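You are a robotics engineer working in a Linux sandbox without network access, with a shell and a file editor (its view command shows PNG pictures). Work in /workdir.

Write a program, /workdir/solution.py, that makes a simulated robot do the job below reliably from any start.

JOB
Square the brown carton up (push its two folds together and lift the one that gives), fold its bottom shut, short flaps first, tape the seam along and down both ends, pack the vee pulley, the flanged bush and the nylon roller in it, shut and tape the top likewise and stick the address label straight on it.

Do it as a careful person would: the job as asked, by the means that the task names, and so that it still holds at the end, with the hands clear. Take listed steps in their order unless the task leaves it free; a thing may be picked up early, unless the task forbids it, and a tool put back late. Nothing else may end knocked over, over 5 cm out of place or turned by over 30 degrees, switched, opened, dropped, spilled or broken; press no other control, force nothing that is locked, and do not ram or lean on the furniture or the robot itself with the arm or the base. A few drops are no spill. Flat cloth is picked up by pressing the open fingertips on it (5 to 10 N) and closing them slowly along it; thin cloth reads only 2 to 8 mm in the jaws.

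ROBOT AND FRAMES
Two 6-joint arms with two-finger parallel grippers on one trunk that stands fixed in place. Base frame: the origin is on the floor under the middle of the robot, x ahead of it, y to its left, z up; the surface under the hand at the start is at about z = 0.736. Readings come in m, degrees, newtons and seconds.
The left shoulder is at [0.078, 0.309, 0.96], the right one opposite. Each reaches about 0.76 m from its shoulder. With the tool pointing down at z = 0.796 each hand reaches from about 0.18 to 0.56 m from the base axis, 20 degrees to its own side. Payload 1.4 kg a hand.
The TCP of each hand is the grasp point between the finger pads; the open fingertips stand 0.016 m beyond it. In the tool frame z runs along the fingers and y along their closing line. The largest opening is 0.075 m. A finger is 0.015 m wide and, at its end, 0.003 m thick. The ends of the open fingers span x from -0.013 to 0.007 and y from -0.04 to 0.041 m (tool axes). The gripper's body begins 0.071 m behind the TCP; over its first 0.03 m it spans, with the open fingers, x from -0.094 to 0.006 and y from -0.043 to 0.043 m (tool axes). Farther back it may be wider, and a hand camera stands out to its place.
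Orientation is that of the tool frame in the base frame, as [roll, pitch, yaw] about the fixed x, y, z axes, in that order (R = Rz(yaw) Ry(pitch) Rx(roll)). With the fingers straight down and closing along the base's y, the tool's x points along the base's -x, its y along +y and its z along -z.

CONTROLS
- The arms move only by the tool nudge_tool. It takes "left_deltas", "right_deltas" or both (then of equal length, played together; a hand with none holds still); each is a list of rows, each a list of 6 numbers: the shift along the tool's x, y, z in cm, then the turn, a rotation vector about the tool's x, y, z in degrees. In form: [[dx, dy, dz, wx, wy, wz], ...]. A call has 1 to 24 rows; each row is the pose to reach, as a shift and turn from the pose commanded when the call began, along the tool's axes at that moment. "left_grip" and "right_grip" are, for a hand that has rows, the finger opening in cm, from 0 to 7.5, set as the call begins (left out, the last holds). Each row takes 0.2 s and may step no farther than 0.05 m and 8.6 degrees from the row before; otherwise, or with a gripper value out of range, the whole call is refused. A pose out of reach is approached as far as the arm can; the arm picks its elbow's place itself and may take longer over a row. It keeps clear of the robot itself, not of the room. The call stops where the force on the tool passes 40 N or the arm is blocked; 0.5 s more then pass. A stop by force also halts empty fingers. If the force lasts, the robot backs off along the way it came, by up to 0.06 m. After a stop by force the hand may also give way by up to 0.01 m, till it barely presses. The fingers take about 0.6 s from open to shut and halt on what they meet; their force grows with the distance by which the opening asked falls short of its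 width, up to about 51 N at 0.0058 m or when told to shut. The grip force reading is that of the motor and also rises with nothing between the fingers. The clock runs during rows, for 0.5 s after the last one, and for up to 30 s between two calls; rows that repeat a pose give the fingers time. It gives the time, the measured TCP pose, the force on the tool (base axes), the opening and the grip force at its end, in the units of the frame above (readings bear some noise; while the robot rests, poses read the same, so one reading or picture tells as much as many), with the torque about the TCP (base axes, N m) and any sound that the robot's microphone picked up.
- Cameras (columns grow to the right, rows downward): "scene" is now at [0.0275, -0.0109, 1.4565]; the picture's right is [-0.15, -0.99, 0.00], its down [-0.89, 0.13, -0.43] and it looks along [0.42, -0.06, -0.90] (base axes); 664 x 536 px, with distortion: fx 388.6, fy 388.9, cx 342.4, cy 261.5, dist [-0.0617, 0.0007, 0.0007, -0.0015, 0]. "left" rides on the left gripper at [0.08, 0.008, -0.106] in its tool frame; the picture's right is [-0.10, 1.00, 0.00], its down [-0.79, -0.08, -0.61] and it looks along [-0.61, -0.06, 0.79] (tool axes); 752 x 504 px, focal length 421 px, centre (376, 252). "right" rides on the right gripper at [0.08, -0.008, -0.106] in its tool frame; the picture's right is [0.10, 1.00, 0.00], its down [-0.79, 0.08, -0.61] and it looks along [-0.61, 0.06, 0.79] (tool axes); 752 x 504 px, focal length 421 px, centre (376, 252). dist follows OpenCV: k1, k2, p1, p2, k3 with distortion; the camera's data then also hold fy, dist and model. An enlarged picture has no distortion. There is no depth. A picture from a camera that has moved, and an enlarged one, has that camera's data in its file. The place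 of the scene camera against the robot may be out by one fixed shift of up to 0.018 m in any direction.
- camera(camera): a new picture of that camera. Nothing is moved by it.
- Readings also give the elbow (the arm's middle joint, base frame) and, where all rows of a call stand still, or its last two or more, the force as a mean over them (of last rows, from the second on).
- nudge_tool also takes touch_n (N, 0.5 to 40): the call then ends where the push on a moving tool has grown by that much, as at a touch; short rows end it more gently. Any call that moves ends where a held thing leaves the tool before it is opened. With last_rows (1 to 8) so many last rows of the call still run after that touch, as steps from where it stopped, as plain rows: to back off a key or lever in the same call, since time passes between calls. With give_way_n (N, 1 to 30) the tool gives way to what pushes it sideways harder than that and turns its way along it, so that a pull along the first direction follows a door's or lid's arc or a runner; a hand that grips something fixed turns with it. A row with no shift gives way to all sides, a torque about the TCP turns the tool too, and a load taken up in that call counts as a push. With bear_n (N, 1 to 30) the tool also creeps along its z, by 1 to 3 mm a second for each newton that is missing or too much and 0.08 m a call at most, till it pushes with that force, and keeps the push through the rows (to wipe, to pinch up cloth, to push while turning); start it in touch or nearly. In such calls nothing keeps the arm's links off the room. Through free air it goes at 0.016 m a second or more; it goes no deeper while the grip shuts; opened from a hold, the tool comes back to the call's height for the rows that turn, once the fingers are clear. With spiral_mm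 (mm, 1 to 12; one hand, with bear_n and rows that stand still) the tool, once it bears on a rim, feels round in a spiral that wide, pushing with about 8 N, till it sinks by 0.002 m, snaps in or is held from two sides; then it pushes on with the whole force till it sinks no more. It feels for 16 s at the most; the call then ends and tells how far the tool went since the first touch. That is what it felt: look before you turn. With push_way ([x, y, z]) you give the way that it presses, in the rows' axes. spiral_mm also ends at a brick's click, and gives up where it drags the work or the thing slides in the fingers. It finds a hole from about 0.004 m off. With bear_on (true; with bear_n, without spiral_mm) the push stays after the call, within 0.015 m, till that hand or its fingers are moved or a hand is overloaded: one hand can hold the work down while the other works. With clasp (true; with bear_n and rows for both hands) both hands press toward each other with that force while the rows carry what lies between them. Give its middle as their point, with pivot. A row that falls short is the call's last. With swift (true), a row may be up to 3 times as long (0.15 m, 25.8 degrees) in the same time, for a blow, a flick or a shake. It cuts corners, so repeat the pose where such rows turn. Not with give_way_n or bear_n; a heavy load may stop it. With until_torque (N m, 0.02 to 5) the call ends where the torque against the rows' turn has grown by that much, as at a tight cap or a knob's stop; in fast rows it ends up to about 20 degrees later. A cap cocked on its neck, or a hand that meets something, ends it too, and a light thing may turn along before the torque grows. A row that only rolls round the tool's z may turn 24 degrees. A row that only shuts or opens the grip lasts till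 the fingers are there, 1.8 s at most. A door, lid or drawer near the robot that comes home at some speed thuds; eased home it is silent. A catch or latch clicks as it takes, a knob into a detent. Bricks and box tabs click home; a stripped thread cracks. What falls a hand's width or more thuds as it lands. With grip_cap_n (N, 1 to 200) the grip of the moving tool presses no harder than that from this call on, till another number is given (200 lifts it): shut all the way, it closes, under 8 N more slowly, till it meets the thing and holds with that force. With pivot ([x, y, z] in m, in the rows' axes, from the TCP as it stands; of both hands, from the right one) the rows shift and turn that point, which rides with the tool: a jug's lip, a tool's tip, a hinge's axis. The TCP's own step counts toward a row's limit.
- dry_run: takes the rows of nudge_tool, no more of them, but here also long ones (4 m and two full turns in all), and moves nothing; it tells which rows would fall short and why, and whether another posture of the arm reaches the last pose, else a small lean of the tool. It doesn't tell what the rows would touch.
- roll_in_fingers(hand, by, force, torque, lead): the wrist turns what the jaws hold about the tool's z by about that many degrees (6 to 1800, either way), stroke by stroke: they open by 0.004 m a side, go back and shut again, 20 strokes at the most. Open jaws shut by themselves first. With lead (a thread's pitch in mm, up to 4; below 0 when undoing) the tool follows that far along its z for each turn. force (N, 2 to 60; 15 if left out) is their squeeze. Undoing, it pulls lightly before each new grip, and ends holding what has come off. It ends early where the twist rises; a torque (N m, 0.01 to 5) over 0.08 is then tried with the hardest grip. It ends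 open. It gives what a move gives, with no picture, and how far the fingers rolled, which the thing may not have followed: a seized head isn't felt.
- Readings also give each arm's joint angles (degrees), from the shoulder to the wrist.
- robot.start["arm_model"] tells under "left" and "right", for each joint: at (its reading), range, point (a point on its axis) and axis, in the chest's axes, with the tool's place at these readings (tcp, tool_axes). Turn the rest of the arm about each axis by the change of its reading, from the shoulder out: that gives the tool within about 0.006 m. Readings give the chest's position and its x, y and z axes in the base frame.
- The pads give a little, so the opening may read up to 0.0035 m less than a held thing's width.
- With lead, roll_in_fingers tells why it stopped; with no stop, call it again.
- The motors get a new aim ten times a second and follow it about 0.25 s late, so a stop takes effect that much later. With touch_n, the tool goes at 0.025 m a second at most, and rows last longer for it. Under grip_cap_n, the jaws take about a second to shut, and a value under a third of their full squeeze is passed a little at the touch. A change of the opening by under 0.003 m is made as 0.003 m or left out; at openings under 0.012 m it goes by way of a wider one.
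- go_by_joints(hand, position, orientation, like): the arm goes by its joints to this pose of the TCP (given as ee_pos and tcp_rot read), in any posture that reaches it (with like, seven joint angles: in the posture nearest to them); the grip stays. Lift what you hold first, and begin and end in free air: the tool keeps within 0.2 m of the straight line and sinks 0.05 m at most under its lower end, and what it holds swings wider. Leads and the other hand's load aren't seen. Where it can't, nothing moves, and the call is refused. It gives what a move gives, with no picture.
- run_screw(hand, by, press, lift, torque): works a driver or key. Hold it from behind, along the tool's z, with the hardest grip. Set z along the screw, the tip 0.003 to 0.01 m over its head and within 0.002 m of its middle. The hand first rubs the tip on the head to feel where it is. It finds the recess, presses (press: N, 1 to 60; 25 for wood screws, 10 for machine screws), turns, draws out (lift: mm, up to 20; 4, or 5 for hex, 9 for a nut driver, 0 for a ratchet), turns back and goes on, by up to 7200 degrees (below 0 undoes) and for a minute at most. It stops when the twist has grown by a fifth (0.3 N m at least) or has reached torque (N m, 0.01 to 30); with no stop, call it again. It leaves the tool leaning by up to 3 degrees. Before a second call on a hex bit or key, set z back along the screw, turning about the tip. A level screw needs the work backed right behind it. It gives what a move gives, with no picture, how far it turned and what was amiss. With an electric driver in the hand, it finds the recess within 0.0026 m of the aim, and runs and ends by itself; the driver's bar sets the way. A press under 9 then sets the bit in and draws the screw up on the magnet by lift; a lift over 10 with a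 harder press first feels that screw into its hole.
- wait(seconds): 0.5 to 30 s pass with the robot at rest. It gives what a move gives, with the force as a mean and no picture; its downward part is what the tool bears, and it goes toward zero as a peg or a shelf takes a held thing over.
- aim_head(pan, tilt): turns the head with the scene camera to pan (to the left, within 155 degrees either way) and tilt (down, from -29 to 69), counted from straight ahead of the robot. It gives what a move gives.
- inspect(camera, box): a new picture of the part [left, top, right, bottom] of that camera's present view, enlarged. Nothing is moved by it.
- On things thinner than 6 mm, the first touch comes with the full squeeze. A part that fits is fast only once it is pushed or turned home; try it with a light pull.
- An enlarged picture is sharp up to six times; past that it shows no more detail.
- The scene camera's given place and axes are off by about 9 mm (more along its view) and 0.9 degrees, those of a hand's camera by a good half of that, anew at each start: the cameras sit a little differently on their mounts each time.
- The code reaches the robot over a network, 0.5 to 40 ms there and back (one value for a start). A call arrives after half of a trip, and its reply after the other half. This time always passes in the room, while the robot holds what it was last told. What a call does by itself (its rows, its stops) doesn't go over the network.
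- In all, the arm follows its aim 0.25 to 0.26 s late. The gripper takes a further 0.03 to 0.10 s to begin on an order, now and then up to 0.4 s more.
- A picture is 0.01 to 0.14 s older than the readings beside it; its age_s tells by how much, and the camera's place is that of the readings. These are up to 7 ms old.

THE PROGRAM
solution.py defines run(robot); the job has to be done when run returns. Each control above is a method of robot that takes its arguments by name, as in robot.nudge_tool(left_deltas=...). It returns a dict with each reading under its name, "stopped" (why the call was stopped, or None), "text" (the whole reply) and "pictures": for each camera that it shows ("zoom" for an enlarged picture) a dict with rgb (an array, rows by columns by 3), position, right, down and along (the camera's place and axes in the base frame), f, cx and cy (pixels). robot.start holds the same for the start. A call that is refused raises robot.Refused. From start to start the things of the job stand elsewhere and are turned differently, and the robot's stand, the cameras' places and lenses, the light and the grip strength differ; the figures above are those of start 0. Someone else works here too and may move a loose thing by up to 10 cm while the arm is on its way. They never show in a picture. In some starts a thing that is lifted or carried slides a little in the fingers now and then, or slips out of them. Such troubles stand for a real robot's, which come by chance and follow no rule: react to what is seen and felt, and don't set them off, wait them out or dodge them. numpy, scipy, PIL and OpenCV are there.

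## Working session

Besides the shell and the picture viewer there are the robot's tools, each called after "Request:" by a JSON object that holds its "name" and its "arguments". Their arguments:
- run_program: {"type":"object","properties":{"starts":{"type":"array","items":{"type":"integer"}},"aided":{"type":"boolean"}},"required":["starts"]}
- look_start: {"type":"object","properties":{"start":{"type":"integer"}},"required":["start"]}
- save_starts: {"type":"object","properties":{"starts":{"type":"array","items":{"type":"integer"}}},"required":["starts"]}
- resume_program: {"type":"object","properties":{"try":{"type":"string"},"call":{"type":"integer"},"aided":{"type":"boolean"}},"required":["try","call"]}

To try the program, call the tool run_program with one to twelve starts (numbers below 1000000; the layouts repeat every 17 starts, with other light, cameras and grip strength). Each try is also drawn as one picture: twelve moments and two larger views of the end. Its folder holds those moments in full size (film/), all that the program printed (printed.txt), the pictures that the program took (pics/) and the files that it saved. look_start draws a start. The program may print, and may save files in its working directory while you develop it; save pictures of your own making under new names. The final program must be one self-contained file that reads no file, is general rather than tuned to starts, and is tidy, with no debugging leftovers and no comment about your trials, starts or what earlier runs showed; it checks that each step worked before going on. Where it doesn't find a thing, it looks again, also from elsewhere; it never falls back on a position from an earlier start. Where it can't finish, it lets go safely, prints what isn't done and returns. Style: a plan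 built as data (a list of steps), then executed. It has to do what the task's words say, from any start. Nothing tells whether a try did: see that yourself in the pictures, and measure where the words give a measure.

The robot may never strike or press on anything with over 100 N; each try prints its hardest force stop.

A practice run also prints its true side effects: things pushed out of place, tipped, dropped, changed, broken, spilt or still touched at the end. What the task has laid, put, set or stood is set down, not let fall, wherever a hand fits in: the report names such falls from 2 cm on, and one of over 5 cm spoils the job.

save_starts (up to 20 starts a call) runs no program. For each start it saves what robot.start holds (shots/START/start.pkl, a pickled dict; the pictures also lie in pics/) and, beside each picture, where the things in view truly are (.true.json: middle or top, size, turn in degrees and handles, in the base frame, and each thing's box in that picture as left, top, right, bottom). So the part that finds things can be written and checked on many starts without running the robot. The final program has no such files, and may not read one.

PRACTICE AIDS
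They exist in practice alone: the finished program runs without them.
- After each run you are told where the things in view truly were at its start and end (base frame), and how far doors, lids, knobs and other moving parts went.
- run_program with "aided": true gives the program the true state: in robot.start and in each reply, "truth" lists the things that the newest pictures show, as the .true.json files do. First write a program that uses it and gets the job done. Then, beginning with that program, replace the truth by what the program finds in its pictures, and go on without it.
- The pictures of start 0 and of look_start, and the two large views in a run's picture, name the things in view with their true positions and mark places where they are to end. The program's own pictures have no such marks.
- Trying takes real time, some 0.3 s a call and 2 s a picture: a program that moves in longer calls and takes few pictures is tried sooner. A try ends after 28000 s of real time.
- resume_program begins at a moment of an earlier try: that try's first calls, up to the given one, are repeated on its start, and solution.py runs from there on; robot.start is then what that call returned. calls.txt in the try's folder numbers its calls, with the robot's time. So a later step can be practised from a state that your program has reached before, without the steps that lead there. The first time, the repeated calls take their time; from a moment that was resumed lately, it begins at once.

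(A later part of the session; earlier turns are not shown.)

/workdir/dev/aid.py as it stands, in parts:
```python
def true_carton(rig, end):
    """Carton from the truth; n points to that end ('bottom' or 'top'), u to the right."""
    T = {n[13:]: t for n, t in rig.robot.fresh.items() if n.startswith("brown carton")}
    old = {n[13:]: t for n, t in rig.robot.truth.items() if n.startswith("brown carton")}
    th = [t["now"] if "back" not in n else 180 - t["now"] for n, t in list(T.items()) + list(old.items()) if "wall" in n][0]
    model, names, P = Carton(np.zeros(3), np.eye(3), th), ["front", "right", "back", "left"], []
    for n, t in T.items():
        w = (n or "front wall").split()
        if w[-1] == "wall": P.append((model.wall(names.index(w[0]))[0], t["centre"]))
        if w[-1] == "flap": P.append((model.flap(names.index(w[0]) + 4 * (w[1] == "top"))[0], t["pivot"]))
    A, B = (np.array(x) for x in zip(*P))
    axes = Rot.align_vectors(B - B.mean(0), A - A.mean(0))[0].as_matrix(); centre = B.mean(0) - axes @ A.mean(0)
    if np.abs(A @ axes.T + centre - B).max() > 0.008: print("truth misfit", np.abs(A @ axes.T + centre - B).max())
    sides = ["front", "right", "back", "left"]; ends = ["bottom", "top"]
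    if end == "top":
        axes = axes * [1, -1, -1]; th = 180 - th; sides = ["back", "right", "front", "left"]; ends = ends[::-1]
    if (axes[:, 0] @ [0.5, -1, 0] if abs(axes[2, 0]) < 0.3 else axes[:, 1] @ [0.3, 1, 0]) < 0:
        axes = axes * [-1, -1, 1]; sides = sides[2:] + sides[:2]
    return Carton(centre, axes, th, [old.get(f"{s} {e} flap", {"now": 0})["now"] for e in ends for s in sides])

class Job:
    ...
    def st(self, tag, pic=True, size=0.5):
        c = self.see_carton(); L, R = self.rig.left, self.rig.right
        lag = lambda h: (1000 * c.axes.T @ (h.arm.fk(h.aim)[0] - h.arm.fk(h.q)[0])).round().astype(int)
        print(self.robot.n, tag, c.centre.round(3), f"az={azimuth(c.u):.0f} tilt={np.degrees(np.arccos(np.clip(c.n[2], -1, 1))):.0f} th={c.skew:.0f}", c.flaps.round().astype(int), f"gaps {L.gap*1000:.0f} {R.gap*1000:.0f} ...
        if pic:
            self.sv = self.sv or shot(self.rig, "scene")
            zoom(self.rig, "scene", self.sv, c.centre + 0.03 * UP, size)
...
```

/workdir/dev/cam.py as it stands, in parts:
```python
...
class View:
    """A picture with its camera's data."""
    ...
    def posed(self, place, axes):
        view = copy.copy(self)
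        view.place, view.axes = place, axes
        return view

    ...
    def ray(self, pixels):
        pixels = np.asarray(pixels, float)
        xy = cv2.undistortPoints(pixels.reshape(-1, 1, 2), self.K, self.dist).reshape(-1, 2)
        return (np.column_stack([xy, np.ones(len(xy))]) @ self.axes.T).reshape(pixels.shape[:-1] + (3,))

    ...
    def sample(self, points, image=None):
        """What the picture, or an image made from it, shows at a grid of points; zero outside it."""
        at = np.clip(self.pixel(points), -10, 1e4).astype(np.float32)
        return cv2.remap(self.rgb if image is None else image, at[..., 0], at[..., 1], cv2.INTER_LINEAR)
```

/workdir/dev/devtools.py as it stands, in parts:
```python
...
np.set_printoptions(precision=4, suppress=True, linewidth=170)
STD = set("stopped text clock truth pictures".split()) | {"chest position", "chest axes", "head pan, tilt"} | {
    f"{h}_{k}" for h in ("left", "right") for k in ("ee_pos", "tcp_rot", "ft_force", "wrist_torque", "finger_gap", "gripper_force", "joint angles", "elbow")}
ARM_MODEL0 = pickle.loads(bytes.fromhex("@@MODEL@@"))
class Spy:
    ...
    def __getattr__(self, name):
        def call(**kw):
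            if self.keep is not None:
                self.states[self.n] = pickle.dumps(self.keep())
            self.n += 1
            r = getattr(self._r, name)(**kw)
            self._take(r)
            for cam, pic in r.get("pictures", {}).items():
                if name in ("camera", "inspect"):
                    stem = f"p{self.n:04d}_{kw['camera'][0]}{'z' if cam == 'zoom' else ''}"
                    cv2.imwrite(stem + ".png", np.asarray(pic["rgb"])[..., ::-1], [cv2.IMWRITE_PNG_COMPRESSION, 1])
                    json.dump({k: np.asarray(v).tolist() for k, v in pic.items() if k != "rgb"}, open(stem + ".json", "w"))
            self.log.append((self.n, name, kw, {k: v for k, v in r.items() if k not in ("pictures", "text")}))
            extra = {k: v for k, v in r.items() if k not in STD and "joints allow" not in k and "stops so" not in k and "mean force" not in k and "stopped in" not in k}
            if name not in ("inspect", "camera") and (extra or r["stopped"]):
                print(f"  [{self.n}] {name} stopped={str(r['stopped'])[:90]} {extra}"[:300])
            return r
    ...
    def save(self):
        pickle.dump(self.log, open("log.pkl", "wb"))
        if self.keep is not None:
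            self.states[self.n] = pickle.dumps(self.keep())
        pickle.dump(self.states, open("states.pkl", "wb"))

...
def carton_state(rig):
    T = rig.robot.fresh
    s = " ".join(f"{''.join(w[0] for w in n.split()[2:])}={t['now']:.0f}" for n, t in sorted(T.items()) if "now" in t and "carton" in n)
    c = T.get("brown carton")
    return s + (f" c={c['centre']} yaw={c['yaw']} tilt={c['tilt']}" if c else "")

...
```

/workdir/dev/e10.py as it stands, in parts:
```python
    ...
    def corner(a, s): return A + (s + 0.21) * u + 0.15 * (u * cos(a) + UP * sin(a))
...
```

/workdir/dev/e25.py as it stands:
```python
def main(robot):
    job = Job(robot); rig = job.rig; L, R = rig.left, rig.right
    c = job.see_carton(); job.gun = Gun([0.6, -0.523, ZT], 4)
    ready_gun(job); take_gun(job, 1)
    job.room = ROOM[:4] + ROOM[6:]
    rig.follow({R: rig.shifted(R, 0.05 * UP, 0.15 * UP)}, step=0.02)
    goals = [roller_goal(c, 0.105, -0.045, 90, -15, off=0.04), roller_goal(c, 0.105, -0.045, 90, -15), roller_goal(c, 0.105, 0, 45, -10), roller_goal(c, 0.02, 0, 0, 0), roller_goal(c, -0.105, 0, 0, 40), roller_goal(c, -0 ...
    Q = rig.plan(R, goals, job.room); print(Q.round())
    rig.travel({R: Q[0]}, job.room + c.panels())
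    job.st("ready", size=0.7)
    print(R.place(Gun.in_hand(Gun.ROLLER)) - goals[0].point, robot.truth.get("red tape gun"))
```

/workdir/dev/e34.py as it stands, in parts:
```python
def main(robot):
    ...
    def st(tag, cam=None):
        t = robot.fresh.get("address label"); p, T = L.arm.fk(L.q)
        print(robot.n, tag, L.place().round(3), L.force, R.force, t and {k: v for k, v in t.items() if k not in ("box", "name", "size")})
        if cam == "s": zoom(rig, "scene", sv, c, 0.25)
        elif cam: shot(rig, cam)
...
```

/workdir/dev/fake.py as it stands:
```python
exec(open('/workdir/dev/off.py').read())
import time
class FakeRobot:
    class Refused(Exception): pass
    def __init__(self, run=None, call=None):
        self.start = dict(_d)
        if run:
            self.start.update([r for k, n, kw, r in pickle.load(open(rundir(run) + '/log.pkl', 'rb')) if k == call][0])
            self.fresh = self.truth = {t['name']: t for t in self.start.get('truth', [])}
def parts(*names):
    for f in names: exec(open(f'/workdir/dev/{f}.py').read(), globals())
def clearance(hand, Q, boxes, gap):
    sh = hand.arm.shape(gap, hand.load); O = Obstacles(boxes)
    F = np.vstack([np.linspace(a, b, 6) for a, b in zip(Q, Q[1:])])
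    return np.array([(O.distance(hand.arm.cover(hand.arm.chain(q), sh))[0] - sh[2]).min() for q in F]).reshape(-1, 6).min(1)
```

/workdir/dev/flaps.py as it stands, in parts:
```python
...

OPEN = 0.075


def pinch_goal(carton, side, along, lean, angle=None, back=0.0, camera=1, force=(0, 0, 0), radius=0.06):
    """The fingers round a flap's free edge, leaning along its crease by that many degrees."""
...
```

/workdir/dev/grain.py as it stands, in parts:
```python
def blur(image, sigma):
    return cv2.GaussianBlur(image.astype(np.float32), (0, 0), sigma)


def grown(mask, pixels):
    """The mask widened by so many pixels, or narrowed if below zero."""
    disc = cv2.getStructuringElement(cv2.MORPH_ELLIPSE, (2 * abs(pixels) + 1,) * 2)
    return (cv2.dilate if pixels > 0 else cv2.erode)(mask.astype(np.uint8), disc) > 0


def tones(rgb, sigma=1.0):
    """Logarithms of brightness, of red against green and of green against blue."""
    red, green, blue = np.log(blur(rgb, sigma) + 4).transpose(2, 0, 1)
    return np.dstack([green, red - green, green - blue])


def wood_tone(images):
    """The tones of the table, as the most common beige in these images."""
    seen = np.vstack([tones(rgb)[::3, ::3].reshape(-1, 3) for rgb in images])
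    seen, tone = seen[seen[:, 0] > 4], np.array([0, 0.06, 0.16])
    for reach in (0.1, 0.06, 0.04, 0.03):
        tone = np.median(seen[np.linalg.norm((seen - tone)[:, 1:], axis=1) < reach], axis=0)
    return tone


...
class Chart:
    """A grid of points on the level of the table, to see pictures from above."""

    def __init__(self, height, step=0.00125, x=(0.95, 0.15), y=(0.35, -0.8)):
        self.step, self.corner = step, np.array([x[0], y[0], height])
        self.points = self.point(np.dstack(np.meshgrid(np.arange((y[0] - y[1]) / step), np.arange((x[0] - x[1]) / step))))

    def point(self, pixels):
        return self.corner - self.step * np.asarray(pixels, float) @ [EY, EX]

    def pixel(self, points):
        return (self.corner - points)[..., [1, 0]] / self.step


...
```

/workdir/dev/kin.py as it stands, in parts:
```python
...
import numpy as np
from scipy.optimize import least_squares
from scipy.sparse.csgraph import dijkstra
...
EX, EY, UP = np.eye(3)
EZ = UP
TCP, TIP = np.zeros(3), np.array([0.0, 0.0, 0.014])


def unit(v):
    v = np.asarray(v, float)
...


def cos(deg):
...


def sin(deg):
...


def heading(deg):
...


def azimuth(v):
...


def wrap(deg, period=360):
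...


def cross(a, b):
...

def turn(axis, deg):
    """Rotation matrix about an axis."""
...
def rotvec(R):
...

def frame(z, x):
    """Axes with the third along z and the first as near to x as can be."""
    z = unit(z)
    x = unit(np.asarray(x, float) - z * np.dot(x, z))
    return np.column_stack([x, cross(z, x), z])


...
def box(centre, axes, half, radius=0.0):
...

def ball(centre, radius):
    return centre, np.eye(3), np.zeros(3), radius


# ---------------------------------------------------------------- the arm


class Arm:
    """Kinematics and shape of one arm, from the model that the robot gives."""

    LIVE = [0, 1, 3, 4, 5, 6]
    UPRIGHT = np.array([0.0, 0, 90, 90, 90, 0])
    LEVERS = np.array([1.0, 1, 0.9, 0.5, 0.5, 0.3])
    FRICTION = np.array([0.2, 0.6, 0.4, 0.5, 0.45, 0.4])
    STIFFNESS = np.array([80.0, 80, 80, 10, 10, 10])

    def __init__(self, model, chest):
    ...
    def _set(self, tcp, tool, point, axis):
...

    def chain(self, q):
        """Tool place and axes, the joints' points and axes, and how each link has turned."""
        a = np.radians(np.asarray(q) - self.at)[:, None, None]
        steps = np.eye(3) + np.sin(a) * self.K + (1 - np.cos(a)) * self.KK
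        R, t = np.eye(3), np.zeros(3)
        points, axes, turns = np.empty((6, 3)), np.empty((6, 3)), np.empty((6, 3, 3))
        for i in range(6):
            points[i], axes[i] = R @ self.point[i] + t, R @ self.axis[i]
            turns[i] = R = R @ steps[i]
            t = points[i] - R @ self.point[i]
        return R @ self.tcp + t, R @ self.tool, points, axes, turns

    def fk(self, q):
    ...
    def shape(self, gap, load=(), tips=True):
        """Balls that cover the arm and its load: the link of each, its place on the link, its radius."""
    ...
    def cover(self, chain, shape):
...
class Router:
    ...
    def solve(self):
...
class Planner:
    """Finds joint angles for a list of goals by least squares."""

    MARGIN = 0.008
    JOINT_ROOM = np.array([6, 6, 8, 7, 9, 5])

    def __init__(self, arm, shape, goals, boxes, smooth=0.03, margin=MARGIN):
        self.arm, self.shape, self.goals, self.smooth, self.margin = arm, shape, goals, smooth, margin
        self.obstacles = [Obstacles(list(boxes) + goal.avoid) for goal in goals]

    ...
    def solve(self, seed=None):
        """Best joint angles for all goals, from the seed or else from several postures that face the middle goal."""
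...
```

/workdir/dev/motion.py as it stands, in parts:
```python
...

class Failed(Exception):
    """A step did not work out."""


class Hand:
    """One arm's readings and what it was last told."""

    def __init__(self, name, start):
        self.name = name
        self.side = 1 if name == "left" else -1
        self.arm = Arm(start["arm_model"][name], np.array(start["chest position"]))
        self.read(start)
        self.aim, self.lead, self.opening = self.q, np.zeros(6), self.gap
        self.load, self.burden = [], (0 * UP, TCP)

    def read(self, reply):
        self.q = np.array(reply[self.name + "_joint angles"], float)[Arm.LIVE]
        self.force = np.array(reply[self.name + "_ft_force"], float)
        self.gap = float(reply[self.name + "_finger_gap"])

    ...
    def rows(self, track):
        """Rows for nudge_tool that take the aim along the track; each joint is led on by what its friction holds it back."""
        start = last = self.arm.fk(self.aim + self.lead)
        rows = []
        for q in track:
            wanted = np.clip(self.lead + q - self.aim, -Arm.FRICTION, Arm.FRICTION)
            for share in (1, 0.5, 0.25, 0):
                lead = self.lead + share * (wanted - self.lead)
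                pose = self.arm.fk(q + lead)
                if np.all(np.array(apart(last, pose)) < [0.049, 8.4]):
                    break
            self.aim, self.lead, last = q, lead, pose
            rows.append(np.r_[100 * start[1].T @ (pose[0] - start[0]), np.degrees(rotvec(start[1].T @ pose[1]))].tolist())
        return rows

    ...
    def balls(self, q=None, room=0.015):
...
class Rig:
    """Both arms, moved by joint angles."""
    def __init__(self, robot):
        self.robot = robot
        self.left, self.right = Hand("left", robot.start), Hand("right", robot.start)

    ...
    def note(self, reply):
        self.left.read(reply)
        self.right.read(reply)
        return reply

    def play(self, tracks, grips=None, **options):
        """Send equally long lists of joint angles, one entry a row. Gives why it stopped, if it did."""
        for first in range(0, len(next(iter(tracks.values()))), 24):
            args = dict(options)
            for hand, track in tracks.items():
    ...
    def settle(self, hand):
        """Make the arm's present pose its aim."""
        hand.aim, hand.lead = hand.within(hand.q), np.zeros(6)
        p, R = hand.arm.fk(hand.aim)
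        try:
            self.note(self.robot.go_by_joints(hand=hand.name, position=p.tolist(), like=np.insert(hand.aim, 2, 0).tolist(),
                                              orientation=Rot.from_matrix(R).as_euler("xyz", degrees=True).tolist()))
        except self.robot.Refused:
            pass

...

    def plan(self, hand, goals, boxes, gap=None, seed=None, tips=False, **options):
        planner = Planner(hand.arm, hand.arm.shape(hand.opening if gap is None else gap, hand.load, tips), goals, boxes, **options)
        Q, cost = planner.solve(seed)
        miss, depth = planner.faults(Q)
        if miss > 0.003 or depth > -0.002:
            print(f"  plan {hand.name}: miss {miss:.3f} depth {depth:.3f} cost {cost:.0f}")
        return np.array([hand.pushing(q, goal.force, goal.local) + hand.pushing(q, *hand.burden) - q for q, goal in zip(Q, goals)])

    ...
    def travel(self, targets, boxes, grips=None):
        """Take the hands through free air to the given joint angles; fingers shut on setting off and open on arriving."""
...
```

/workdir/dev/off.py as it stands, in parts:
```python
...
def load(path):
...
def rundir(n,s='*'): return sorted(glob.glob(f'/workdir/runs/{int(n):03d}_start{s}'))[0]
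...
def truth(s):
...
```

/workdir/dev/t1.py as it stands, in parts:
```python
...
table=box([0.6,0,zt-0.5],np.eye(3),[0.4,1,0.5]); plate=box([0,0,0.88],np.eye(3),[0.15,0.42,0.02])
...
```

View /workdir/runs/050_start12/p0003_s.png

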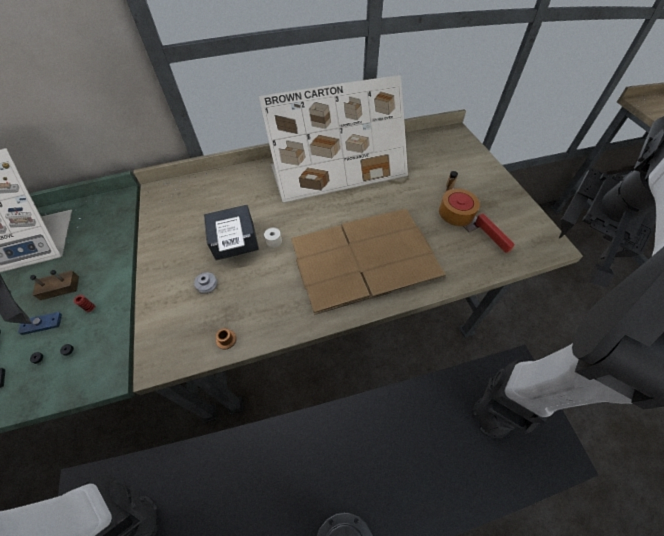

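```bash
cd /workdir; cat > /tmp/t5.py <<'E'
exec(open('/workdir/dev/fake.py').read()); parts('grain')
from scipy import ndimage as ndi
data=pickle.load(open('/tmp/cal.pkl','rb')); S={}
def disc(c,r,z): return np.array([[c[0]+r*k*cos(a),c[1]+r*k*sin(a),z] for a in range(0,360,20) for k in(0.6,0.8)])
for s,(zd,rows) in data.items():
    d=rundir(50,s); T={t['name']:t for k,_,_,r in pickle.load(open(d+'/log.pkl','rb')) for t in r.get('truth',[])}
Z=[]
for s in range(17):
    v=load(f'/workdir/shots/{s}/pics/000_scene.png'); ch=Chart(0.741,0.002,(0.7,0.35),(0.28,-0.3)); w=wood_tone([v.sample(ch.points)]); Z.append(w)
print(np.array(Z).T.round(2))
ims=[]
for f in ['050_start9/p0004_sz','050_start12/p0004_sz','050_start6/p0023_l','050_start9/p0024_r','050_start12/p0003_s','045_start6/p0257_sz','045_start6/p0228_l']+[sorted(glob.glob(rundir(41)+'/p*sz.png'))[0][14:-4]]:
    v=load(f'/workdir/runs/{f}.png'); t=tones(v.rgb)-wood_tone([v.rgb])
    a=cv2.resize(v.rgb,(400,310),interpolation=cv2.INTER_AREA)
    H=np.histogram2d(-t[...,2].ravel(),t[...,1].ravel(),bins=(310,400),range=((-1.15,0.4),(-0.4,1.2)))[0]
    b=np.dstack([np.clip(np.log1p(H)*70,0,255)]*3).astype(np.uint8)
    b[30::40,:,2]=160; b[:,::50,2]=160; b[230,:,0]=200; b[:,100,0]=200
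    ims.append(np.vstack([a,b]))
save(np.vstack([np.hstack(ims[:4]),np.hstack(ims[4:])]))
E
python3 /tmp/t5.py
```

```text
[[5.09 4.84 4.67 4.87 4.9  5.16 5.01 5.02 5.01 4.68 4.98 4.75 4.79 4.65 4.9  5.09 4.8 ]
 [0.07 0.14 0.06 0.1  0.14 0.07 0.07 0.1  0.15 0.04 0.07 0.05 0.05 0.12 0.09 0.1  0.05]
 [0.21 0.16 0.18 0.18 0.2  0.08 0.15 0.23 0.2  0.18 0.16 0.11 0.12 0.19 0.18 0.17 0.13]]
```

View /workdir/my/a.png

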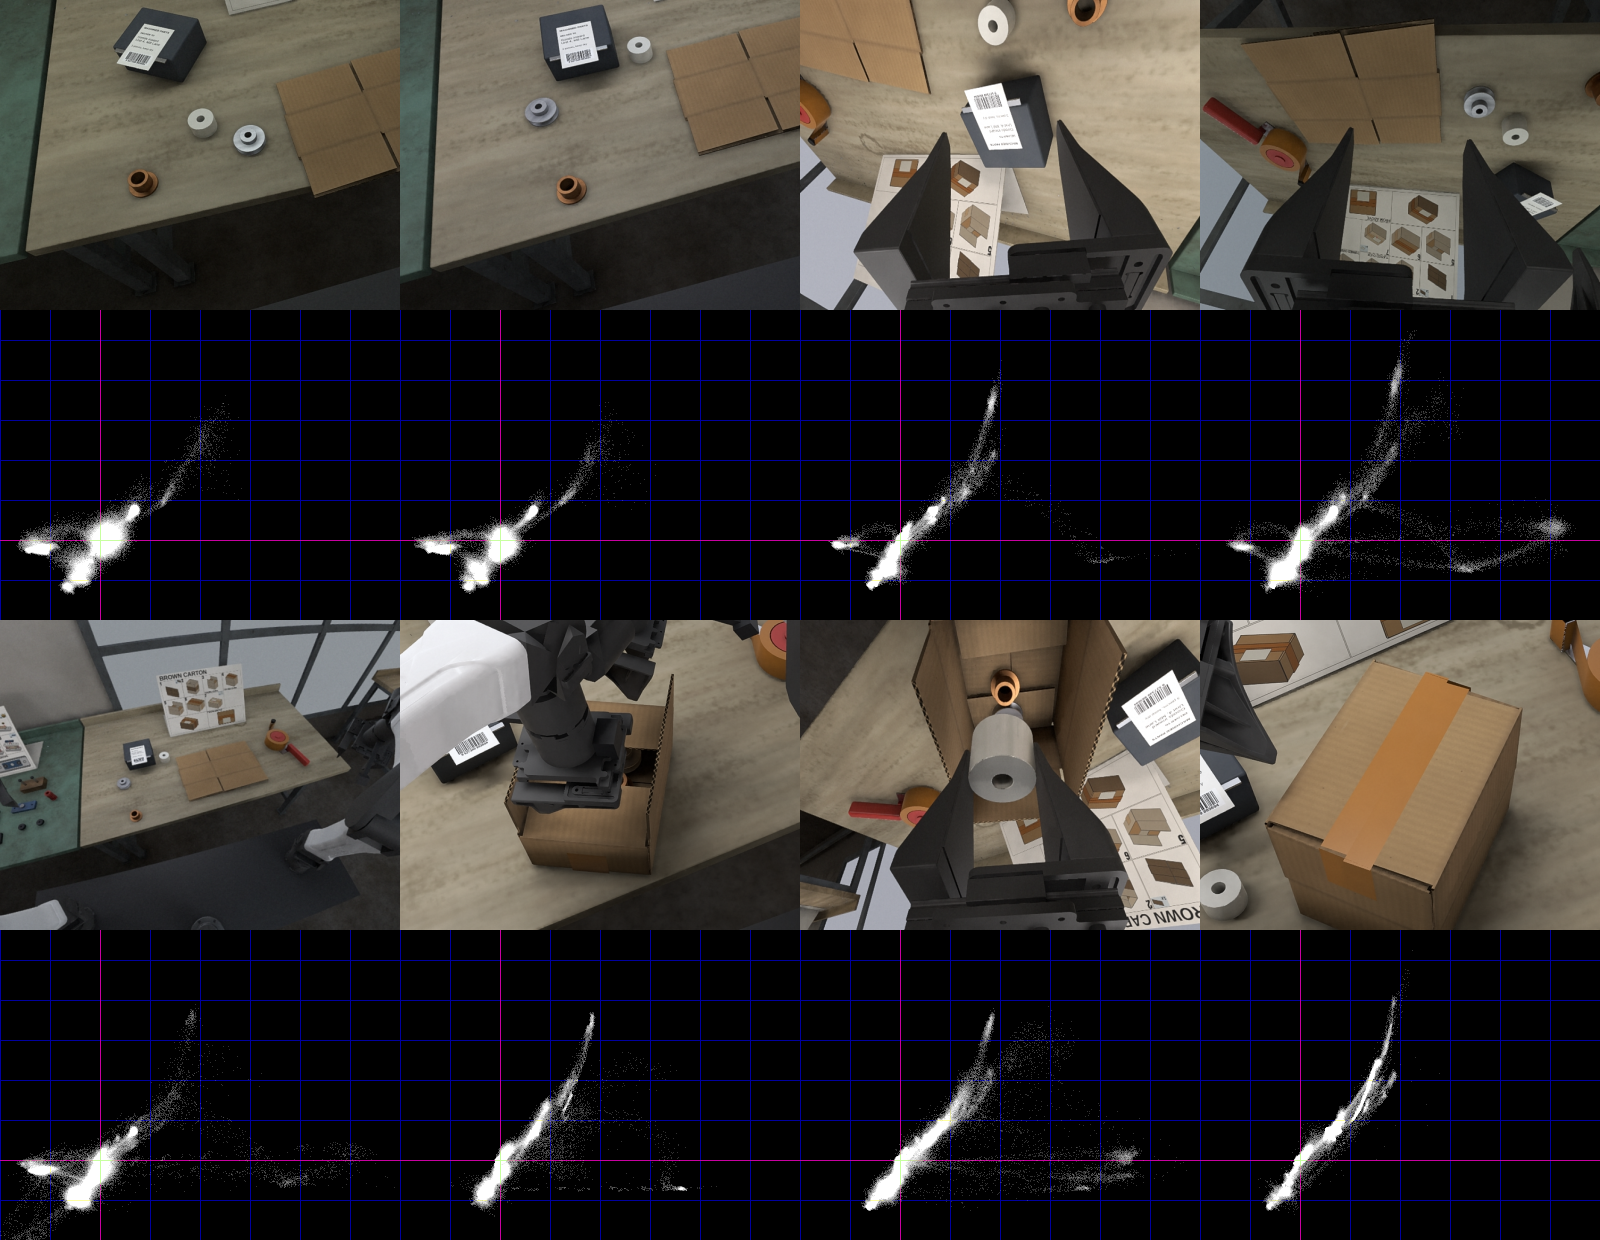

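```bash
cd /workdir; mkdir -p src dev/old; mv dev/e[0-9]*.py dev/t1.py dev/old/; cp dev/kin.py dev/motion.py src/
python3 - <<'E'
s=open('/workdir/src/kin.py').read()
s=s.replace("from scipy.optimize import least_squares","from scipy.optimize import least_squares, minimize")
s=s.replace('''    def chain(self, q):''','''    def bent(self, offsets, tilts):
        """This arm with its joints' zeros and axes off by so many degrees."""
        arm = copy.copy(self)
        arm.at = self.at - offsets
        arm._set(self.tcp, self.tool, self.point, np.array([unit(a) for a in self.axis + np.radians(tilts)]))
        return arm

    def chain(self, q):''')
s=s.replace('''def ball(centre, radius):
    return centre, np.eye(3), np.zeros(3), radius
''','''def ball(centre, radius):
    return centre, np.eye(3), np.zeros(3), radius


def block(low, high):
    return box(np.add(low, high) / 2, np.eye(3), np.subtract(high, low) / 2)


def corners(centre, axes, half, radius=0.0):
    return centre + (CUBE * np.add(half, radius)) @ axes.T


def drum(foot, radius, height):
    """Points round both ends of an upright cylinder."""
    return foot + np.vstack([radius * RING, radius * RING + height * UP])
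''').replace("TCP, TIP = np.zeros(3), np.array([0.0, 0.0, 0.014])\n","""TCP, TIP = np.zeros(3), np.array([0.0, 0.0, 0.014])
CUBE = np.array([[x, y, z] for x in (-1, 1) for y in (-1, 1) for z in (-1, 1)])
RING = np.array([[np.cos(a), np.sin(a), 0] for a in np.arange(24) * np.pi / 12])
""")
s=s.replace('''def frame(z, x):''','''def tilted(degrees):
    """Rotation matrix for a rotation vector in degrees."""
    return Rot.from_rotvec(np.radians(degrees)).as_matrix()


def frame(z, x):''')
open('/workdir/src/kin.py','w').write(s)
s=open('/workdir/src/motion.py').read()
s=s.replace('''    """One arm's readings and what it was last told."""''','''    """One arm's readings and what it was last told.

    `stated` is the arm as the robot believes it to be, `arm` as the cameras show it to be.
    """''')
s=s.replace('self.arm = Arm(start','self.arm = self.stated = Arm(start')
s=s.replace("start = last = self.arm.fk(","start = last = self.stated.fk(").replace("pose = self.arm.fk(q + lead)","pose = self.stated.fk(q + lead)").replace("p, R = hand.arm.fk(hand.aim)\n        try","p, R = hand.stated.fk(hand.aim)\n        try")
s=s.replace('''        self.left, self.right = Hand("left", robot.start), Hand("right", robot.start)''','''        self.left, self.right = self.hands = Hand("left", robot.start), Hand("right", robot.start)
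        self.sounds = []''')
s=s.replace('''        self.right.read(reply)
        return reply
''','''        self.right.read(reply)
        self.sounds += [str(reply["heard"])] if reply.get("heard") else []
        return reply

    def wait(self, seconds):
        self.note(self.robot.wait(seconds=seconds))
''')
s=s.replace('''        if miss > 0.003 or depth > -0.002:
            print(f"  plan {hand.name}: miss {miss:.3f} depth {depth:.3f} cost {cost:.0f}")
''','''        plan_note(hand, planner, Q, miss, depth)  #D
        if miss > 0.008 or depth > 0.003:
            raise Failed(f"the {hand.name} hand has no room or no reach")
''').replace("Q, cost = planner.solve(seed)","Q = planner.solve(seed)[0]")
s=s.replace('''    def plan(self, hand, goals, boxes, gap=None, seed=None, tips=False, **options):
''','''    def plan(self, hand, goals, boxes, gap=None, seed=None, tips=False, **options):
        """Aims for the joints at which the hand meets the goals and pushes with their forces."""
''')
s=s.replace('class Failed(Exception):','OPEN = 0.075\n\n\nclass Failed(Exception):').replace("moving\n\n\nOPEN","moving\n\nOPEN")
open('/workdir/src/motion.py','w').write(s)
g=open('/workdir/dev/grain.py').read()
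c=open('/workdir/dev/cam.py').read()
c+='''
    def outline(self, hulls):
        """A mask of what these convex bodies cover."""
        mask = np.zeros(self.rgb.shape[:2], np.uint8)
        for hull in hulls:
            cv2.fillConvexPoly(mask, cv2.convexHull(np.round(16 * np.clip(self.pixel(hull), -3000, 3000)).astype(np.int32)), 1, shift=4)
        return mask

    def behind(self, balls):
        """A mask of what these balls hide."""
        hulls = []
        for centre, _, _, radius in balls:
            if (centre - self.place) @ self.axes[:, 2] > radius + 0.005:
                hulls.append(centre + radius * RING @ frame(centre - self.place, self.axes[:, 0]).T)
        return self.outline(hulls) > 0


class Chart:
    """A level grid of points, to see pictures from above."""

    def __init__(self, height, step=0.00125, x=(0.95, 0.15), y=(0.4, -0.85)):
        self.step, self.corner = step, np.array([x[0], y[0], height])
        self.points = self.point(np.dstack(np.meshgrid(np.arange((y[0] - y[1]) / step), np.arange((x[0] - x[1]) / step))))

    def point(self, pixels):
        return self.corner - self.step * np.asarray(pixels, float) @ [EY, EX]

    def patches(self, mask):
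        """The rims of the mask's patches, the largest first."""
        rims = cv2.findContours(mask.astype(np.uint8), cv2.RETR_EXTERNAL, cv2.CHAIN_APPROX_NONE)[0]
        return [self.point(rim[:, 0]) for rim in sorted(rims, key=cv2.contourArea, reverse=True)]


def oblong(points):
    """Middle, heading, length and width of the least rectangle round level points."""
    middle, sides, angle = cv2.minAreaRect(1000 * points[:, :2].astype(np.float32))
    return np.r_[np.divide(middle, 1000), points[0, 2]], angle + 90 * (sides[0] < sides[1]), max(sides) / 1000, min(sides) / 1000


'''+g[:g.index("def wood_tone")]+'''class Colours:
    """What each pixel of a picture looks like, judged against the tones of the table's wood."""

    def __init__(self, rgb, wood):
        self.light, red, yellow = (tones(rgb) - wood).transpose(2, 0, 1)
        self.warmth = red + yellow
        self.wood = (np.abs(self.light) < 0.7) & (np.abs(red) < 0.05) & (yellow > -0.05) & (yellow < 0.09)
        self.grey = self.warmth < -0.09
        self.red = red - yellow > 0.3
        self.brown = (red > 0.075) & (self.warmth > 0.16) & ~self.red
        self.orange = (self.warmth > 0.42) & ~self.red
        self.white = self.grey & (self.light > 0.1)
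'''
open('/workdir/src/cam.py','w').write(c)
E
cat > src/eyes.py <<'E'
# ---------------------------------------------------------------- the cameras


def grain(rgb, wood):
    """The fine pattern of the wood in a picture from above, and where there is wood."""
    mask = grown(grown(Colours(rgb, wood).wood, 1), -6).astype(np.float32)
    light = np.log(rgb.sum(axis=2) + 12.0) * mask
    fine, coarse = (blur(light, sigma) / (blur(mask, sigma) + 1e-6) for sigma in (0.9, 4))
    return np.clip(fine - coarse, -0.06, 0.06) * mask, mask


def match_grain(seen, known, reach, half=18):
    """Pairs of pixels at which two pictures from above show the same piece of wood."""
    (pattern, mask), pairs, edge = seen, [], half + reach
    other, wood = (np.pad(part, edge) for part in known)
    other += (1 - wood) * np.random.default_rng(0).normal(0, 0.012, wood.shape)
    for row, col in half + half * np.argwhere(cv2.blur(mask, (2 * half,) * 2)[half:-half:half, half:-half:half] > 0.8):
        piece = pattern[row - half:row + half, col - half:col + half]
        score = cv2.matchTemplate(other[row:row + 2 * edge, col:col + 2 * edge], piece, cv2.TM_CCOEFF_NORMED)
        _, best, _, (x, y) = cv2.minMaxLoc(score)
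        if best > 0.55 and 0 < x < 2 * reach and 0 < y < 2 * reach:
            fine = [(a - c) / (2 * (a - 2 * b + c) - 1e-9) for a, b, c in (score[y, x - 1:x + 2], score[y - 1:y + 2, x])]
            pairs.append([col, row, col + x - reach + fine[0], row + y - reach + fine[1]])
    pairs = np.array(pairs).reshape(-1, 2, 2).transpose(1, 0, 2)
    if pairs.shape[1] < 12:
        return pairs[:, :0]
    agree = cv2.findHomography(pairs[0].copy(), pairs[1].copy(), cv2.RANSAC, 1.5)[1].ravel() > 0
    return pairs[:, agree & (agree.sum() >= 12)]


def tie_points(view, wood, chart, known):
    """Pixels of a hand's picture and the points of the chart that they show; none if the wood is not recognised."""
    def shifted(x):
        return view.posed(view.place + 0.02 * x[:3], tilted(4 * x[3:]) @ view.axes)

    guess, soft = view, blur(view.rgb, 0.8)
    for reach in (50, 8, 4):
        seen, same = match_grain(grain(guess.sample(chart.points, soft), wood), known, reach)
        pixels, points = guess.pixel(chart.point(seen)), chart.point(same)
        if not len(pixels):
            break
        guess = shifted(least_squares(lambda x: np.r_[(shifted(x).pixel(points) - pixels).ravel(), x], np.zeros(6), loss="soft_l1").x)
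    return pixels[::1 + len(pixels) // 40], points[::1 + len(pixels) // 40]


class Eyes:
    """The three cameras, with what is known of their true places and colours."""

    HEAD = {"pan": -15, "tilt": 55}
    FINGERTIPS = np.array([[0.004, -0.0395, 0.016], [0.004, 0.0395, 0.016]])

    def __init__(self, rig):
        self.rig, self.robot = rig, rig.robot
        self.shift, self.swing, self.mounts, self.wood, self.whole = np.zeros(3), np.eye(3), {}, {}, None
        for hand in rig.hands:
            (p, R), view = hand.arm.fk(hand.q), self.picture(hand.name)
            self.mounts[hand] = R.T @ (view.place - p), R.T @ view.axes

    def picture(self, camera):
        return View(self.robot.camera(camera=camera)["pictures"][camera])

    def aim(self, table):
        """Turn the head to the table and learn the colour of the wood."""
        self.rig.note(self.robot.aim_head(**self.HEAD))
        self.rig.wait(0.5)
        self.whole = self.picture("scene")
        self.wood[None] = np.median(tones(self.whole.sample(Chart(table, 0.003, (0.7, 0.35), (0.28, -0.75)).points)), axis=(0, 1))

    def look(self, middle=None, size=None):
        """A picture from the head, of everything or of so many metres round a point."""
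        if middle is None:
            view = self.picture("scene")
        else:
            whole, extent = self.corrected(self.whole), np.array(self.whole.rgb.shape[1::-1])
            half = extent / 2 * min(1, size * whole.K[0, 0] / ((middle - whole.place) @ whole.axes[:, 2]) / extent[0])
            at = np.clip(whole.pixel(middle), half, extent - half)
            view = View(self.robot.inspect(camera="scene", box=[int(n) for n in np.r_[at - half, at + half]])["pictures"]["zoom"])
        return self.corrected(view)

    def corrected(self, view):
        return view.posed(view.place + self.shift, self.swing @ view.axes)

    def mounted(self, view, hand, q):
        (p, R), (place, axes) = hand.arm.fk(q), self.mounts[hand]
        return view.posed(p + R @ place, R @ axes)

    def sight(self, middle=None, size=None, hand=None):
        """A picture from the head or from a hand, its colours, and where the arms may hide something."""
        self.rig.wait(0.5)
        view = self.mounted(self.picture(hand.name), hand, hand.q) if hand else self.look(middle, size)
        arms = [b for h in self.rig.hands for b in h.balls(room=0.005 if h is hand else 0.015)]
        return view, Colours(view.rgb, self.wood[hand]), view.behind(arms)

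    def fingertips(self, hand, views):
        """Where the hand's camera shows the two open fingertips: as the tops of what is dark in nearly all pictures."""
        dark = np.sort([tones(view.rgb)[..., 0] for view in views], axis=0)[-2] < self.wood[hand][0] - 0.55
        dark, found = np.argwhere(grown(grown(dark, -1), 1))[:, ::-1], []
        for expected in views[0].posed(*self.mounts[hand]).pixel(self.FINGERTIPS):
            near = dark[np.linalg.norm(dark - expected, axis=1) < 55]
            if not len(near):
                raise Failed(f"the {hand.name} camera does not show its fingers")
            top = near[:, 1].min()
            found.append([near[near[:, 1] <= top + 2, 0].mean(), top])
        return np.array(found)

    def calibrate(self, chart, above, shots):
        """Find the errors of cameras and joints from the wood that head and hands both saw. Gives the table's height."""
        known, ties, tips, stated = grain(above, self.wood[None]), [], {}, dict(self.mounts)
        for hand, taken in shots.items():
            seen = np.vstack([view.sample(chart.points)[known[1] > 0] for _, view in taken])
            self.wood[hand] = np.median(tones(seen[None, seen[:, 1] > 70])[0], axis=0)
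            tips[hand] = self.fingertips(hand, [view for _, view in taken])
            found = [(hand, q, view, *tie_points(view, self.wood[hand], chart, known)) for q, view in taken]
            found = [tie for tie in found if len(tie[3])]
            if len(found) < 4:
                raise Failed(f"the {hand.name} camera does not recognise the table")
            ties += found

        def misses(x):
            self.shift, self.swing, table = 0.012 * x[:3], tilted(0.9 * x[3:6]), chart.corner[2] + 0.007 * x[6]
            out, head = [x], self.whole.place + self.shift
            for hand, y in zip(shots, x[7:].reshape(2, -1)):
                hand.arm = hand.stated.bent(2 * y[:6], 0.3 * y[12:].reshape(6, 3))
                self.mounts[hand] = stated[hand][0] + 0.005 * y[6:9], tilted(0.5 * y[9:12]) @ stated[hand][1]
                out.append((shots[hand][0][1].posed(*self.mounts[hand]).pixel(self.FINGERTIPS) - tips[hand]).ravel() / 2)
            for hand, q, view, pixels, points in ties:
                rays = (points - self.whole.place) @ self.swing.T
                out.append((self.mounted(view, hand, q).pixel(head + rays * (table - head[2]) / rays[:, 2:]) - pixels).ravel() / 3)
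            return np.concatenate(out)

        best = least_squares(misses, np.zeros(67), loss="cauchy", f_scale=3, max_nfev=25).x
        if np.median(np.abs(misses(best))) > 0.6:
            raise Failed("the cameras do not agree")
        calib_note(self, best, misses(best), ties)  #D
        return chart.corner[2] + 0.007 * best[6]


class Fit:
    """Moves a thing's outline onto the pixels that look like it and off those that do not."""

    def __init__(self, *evidence):
        self.evidence = [(view, like.astype(np.uint8), (unlike & ~like).astype(np.uint8)) for view, like, unlike in evidence]

    def score(self, thing):
        hulls, total = thing.hulls(), 0
        for view, like, unlike in self.evidence:
            mask = view.outline(hulls)
            total += cv2.countNonZero(mask & like) - cv2.countNonZero(mask & unlike)
        return total

    def best(self, make, steps):
        """The best of the things that make(changes) gives; the search begins with changes of these sizes."""
        x = np.zeros(len(steps))
        for size in (1, -0.5, 0.2):
            options = {"initial_simplex": x + size * np.eye(len(x) + 1, len(x), -1), "xatol": 0.02, "fatol": 5, "maxfev": 80 * len(x)}
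            x = minimize(lambda x: x @ x - self.score(make(x * steps)), x, method="Nelder-Mead", options=options).x
        return make(x * steps)

    def agreement(self, thing):
        """How well the pixels along the outline bear it out, from -1 to 1, and the share of the thing that is in sight."""
        right, wrong, shown = 0, 0, 0.0
        for view, like, unlike in self.evidence:
            mask = view.outline(thing.hulls()) > 0
            inner, outer = grown(mask, -2) & ~grown(mask, -8), grown(mask, 8) & ~grown(mask, 2)
            right += int(like[inner].sum() + unlike[outer].sum())
            wrong += int(unlike[inner].sum() + like[outer].sum())
            shown = max(shown, like[mask].sum() / (mask.sum() + 1))
        return (right - wrong) / (right + wrong + 1), shown
E
cat > src/things.py <<'E'
# ---------------------------------------------------------------- the things

FRONT, RIGHT, BACK, LEFT = range(4)


class Carton:
    """The carton's place and state.

    Its axes run along the seam (u), across it (w) and toward the end that is
    being worked on (n). `skew` is the angle between the front and the left
    wall. `flaps` holds the angles of the four flaps at that end and of the
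    four at the other: 0 is open, 90 shut.
    """

    LONG, SHORT, TALL, FLAP, BOARD = 0.21, 0.15, 0.096, 0.075, 0.0035
    FLAT = 3.5

    def __init__(self, centre, axes, skew=90.0, flaps=np.zeros(8)):
        self.centre, self.axes, self.skew, self.flaps = np.array(centre, float), axes, skew, np.array(flaps, float)
        self.u, self.w, self.n = axes.T
        self.rim = self.centre + self.TALL / 2 * self.n
        self.across = self.u * cos(skew) + self.w * sin(skew)

    def but(self, **changes):
        return Carton(**{"centre": self.centre, "axes": self.axes, "skew": self.skew, "flaps": self.flaps, **changes})

    def folded(self, angles):
        """The carton with the flaps that are named at these angles."""
        return self.but(flaps=[angles.get(index, angle) for index, angle in enumerate(self.flaps)])

    def resting(self, height):
        return self.but(centre=self.centre + (height - np.vstack(self.hulls())[:, 2].min()) * UP)

    def wall(self, side):
        """A wall's middle, its inward normal and half its length."""
        sign = 1 if side in (FRONT, LEFT) else -1
        if side in (FRONT, BACK):
            return self.centre - sign * self.SHORT / 2 * self.across, sign * self.w, self.LONG / 2
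        return self.centre - sign * self.LONG / 2 * self.u, sign * (self.u * sin(self.skew) - self.w * cos(self.skew)), self.SHORT / 2

    def fold(self, sign):
        """The middle of the left (-1) or right (1) of the two edges along which the carton folds flat."""
        return self.centre + sign * (self.LONG * self.u + self.SHORT * self.across) / 2

    def flap(self, index, angle=None):
        """The middle of a flap's crease and the flap's axes: to its free edge, to its inside, along the crease."""
        middle, inward, _ = self.wall(index % 4)
        out = self.n if index < 4 else -self.n
        angle = self.flaps[index] if angle is None else angle
        axes = [out * cos(angle) + inward * sin(angle), inward * cos(angle) - out * sin(angle), cross(out, inward)]
        return middle + out * (self.TALL / 2 - 0.004 * (index % 2)), np.transpose(axes)

    def boxes(self):
        out = []
        for side in range(4):
            middle, _, half = self.wall(side)
            out.append(box(middle, self.flap(side, 0)[1], [self.TALL / 2, self.BOARD / 2, half]))
            for hinge, axes in (self.flap(side), self.flap(side + 4)):
                out.append(box(hinge + self.FLAP / 2 * axes[:, 0], axes, [self.FLAP / 2, self.BOARD / 2, half]))
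        return out

    def hulls(self):
        return [corners(*panel) for panel in self.boxes()]


class Thing:
    """A rigid thing with its own origin and axes. Where it stands on the table, its origin lies on the table."""

    def __init__(self, foot, axes=np.eye(3)):
        self.foot, self.axes = np.array(foot, float), axes

    def at(self, points):
        return self.foot + np.asarray(points) @ self.axes.T

    def placed(self, foot, axes=np.eye(3)):
        thing = copy.copy(self)
        thing.foot, thing.axes = np.array(foot, float), axes
        return thing

    def moved(self, change):
        """The thing shifted along x and y and, if there is a third number, turned by it."""
        return self.placed(self.foot + [*change[:2], 0], turn(UP, sum(change[2:])) @ self.axes)


class Leaflet(Thing):
    """The leaflet on its stand; x runs back from the middle of its lower edge."""

    def hulls(self):
        return [self.at([[x, y, z] for x, z in ((0, 0), (0.15, 0.265)) for y in (-0.21, 0.21)])]

    def boxes(self):
        board = box(self.at([0.075, 0, 0.132]), self.axes @ turn(EY, 29.5), [0.004, 0.21, 0.155])
        return [board, box(self.at([0.15, 0, 0.08]), self.axes, [0.05, 0.21, 0.08])]


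class Label(Thing):
    """The address label on its feeder; x runs from the label's free end into the feeder."""

    LENGTH, WIDTH, HEIGHT = 0.1, 0.062, 0.075

    def sheet(self):
        return box(self.at(self.HEIGHT * UP), self.axes, [self.LENGTH / 2, self.WIDTH / 2, 0])

    def feeder(self):
        return box(self.at([0.033, 0, self.HEIGHT / 2]), self.axes, [0.059, 0.06, self.HEIGHT / 2])

    def hulls(self):
        return [corners(*self.sheet())]

    def boxes(self):
        return [self.sheet(), self.feeder()]


class Part(Thing):
    """One of the things to pack: a stack of (radius, top), the height at which it is gripped, and the range of its colour's warmth."""

    PADS = np.array([-0.003, 0, 0.006])

    def __init__(self, stack, hold, warmth):
        super().__init__(np.zeros(3))
        self.stack, self.hold, self.warmth = stack, hold, warmth
        self.radius, self.height = stack[0][0], stack[-1][1]
        self.width = 2 * next(radius for radius, top in stack if top > hold)

    def hulls(self):
        return [self.at(drum(0, radius, top)) for radius, top in self.stack]

    def boxes(self):
        return [box(self.at(self.height / 2 * UP), self.axes, [0.3 * self.radius, 0.3 * self.radius, 0], 0.7 * self.radius)]


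PARTS = {
    "vee pulley": Part([(0.027, 0.018), (0.013, 0.028)], 0.014, (-0.7, -0.23)),
    "flanged bush": Part([(0.023, 0.005), (0.016, 0.03)], 0.021, (0.42, 2.0)),
    "nylon roller": Part([(0.022, 0.032)], 0.021, (-0.23, -0.09)),
}


class Gun(Thing):
    """The tape gun as it lies on its side; x runs to its nose."""

    GRIP = np.array([-0.05, -0.018, 0.023])
    ROLL = np.array([0.033, 0.010, 0.029])
    ROLLER = np.array([0.141, -0.050, 0.029])
    MASS = np.array([0.021, -0.005, 0.027])
    WEIGHT, ROLLER_RADIUS, HANDLE = 4.3, 0.012, 0.022
    BALLS = [(point, 0.032) for point in ROLL + 0.026 * RING[::4]] + [((x, -0.018, 0.029), 0.019) for x in (-0.08, -0.11, -0.14)]

    def hulls(self):
        handle = corners([-0.093, -0.018, 0.029], np.eye(3), [0.06, self.HANDLE / 2, 0.016])
        return [self.at(handle), self.at(drum(self.ROLL - 0.024 * UP, 0.052, 0.048))]

    def boxes(self):
        return [ball(self.at(point), radius) for point, radius in self.BALLS + [(self.ROLLER, 0.03)]]
E
cat > src/job.py <<'E'
# ---------------------------------------------------------------- what the robot knows


class Job:
    """The robot, and the things on the table as they were last seen."""

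    PARKED = {"left": np.array([-25.0, -10, 100, 60, 90, 0]), "right": np.array([-50.0, -10, 100, 60, 90, 0])}

    def __init__(self, robot):
        self.robot, self.rig = robot, Rig(robot)
        self.eyes = Eyes(self.rig)
        self.table, self.edge, self.things = 0.74, None, {}

    @property
    def carton(self):
        return self.things["carton"]

    @carton.setter
    def carton(self, carton):
        self.things["carton"] = carton

    def room(self, *but, sunk=0.0):
        """Boxes for the table, the robot's stand, the neighbour's bench and all things but those named."""
        fixed = [block([-1, -2, 0], [2, 2, self.table - sunk]), block([-0.2, -0.42, 0.85], [0.15, 0.42, 0.9]),
                 block([0, 0.38, 0], [2, 2, self.table + 0.07]), block([0.6, 0.38, 0], [2, 2, self.table + 0.3])]
        return fixed + [b for name, thing in self.things.items() if name not in but for b in thing.boxes()]

    def inset(self, point):
        """How far a point lies inside the table's edge."""
        return cv2.pointPolygonTest(self.edge, (float(point[0]), float(point[1])), True)

    def park(self, *hands):
        away = {h: self.PARKED[h.name] for h in hands or self.rig.hands if np.abs(h.q - self.PARKED[h.name]).max() > 5}
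        if away:
            self.rig.travel(away, self.room())

    def others(self, view, *but):
        """A mask of the known things but those named."""
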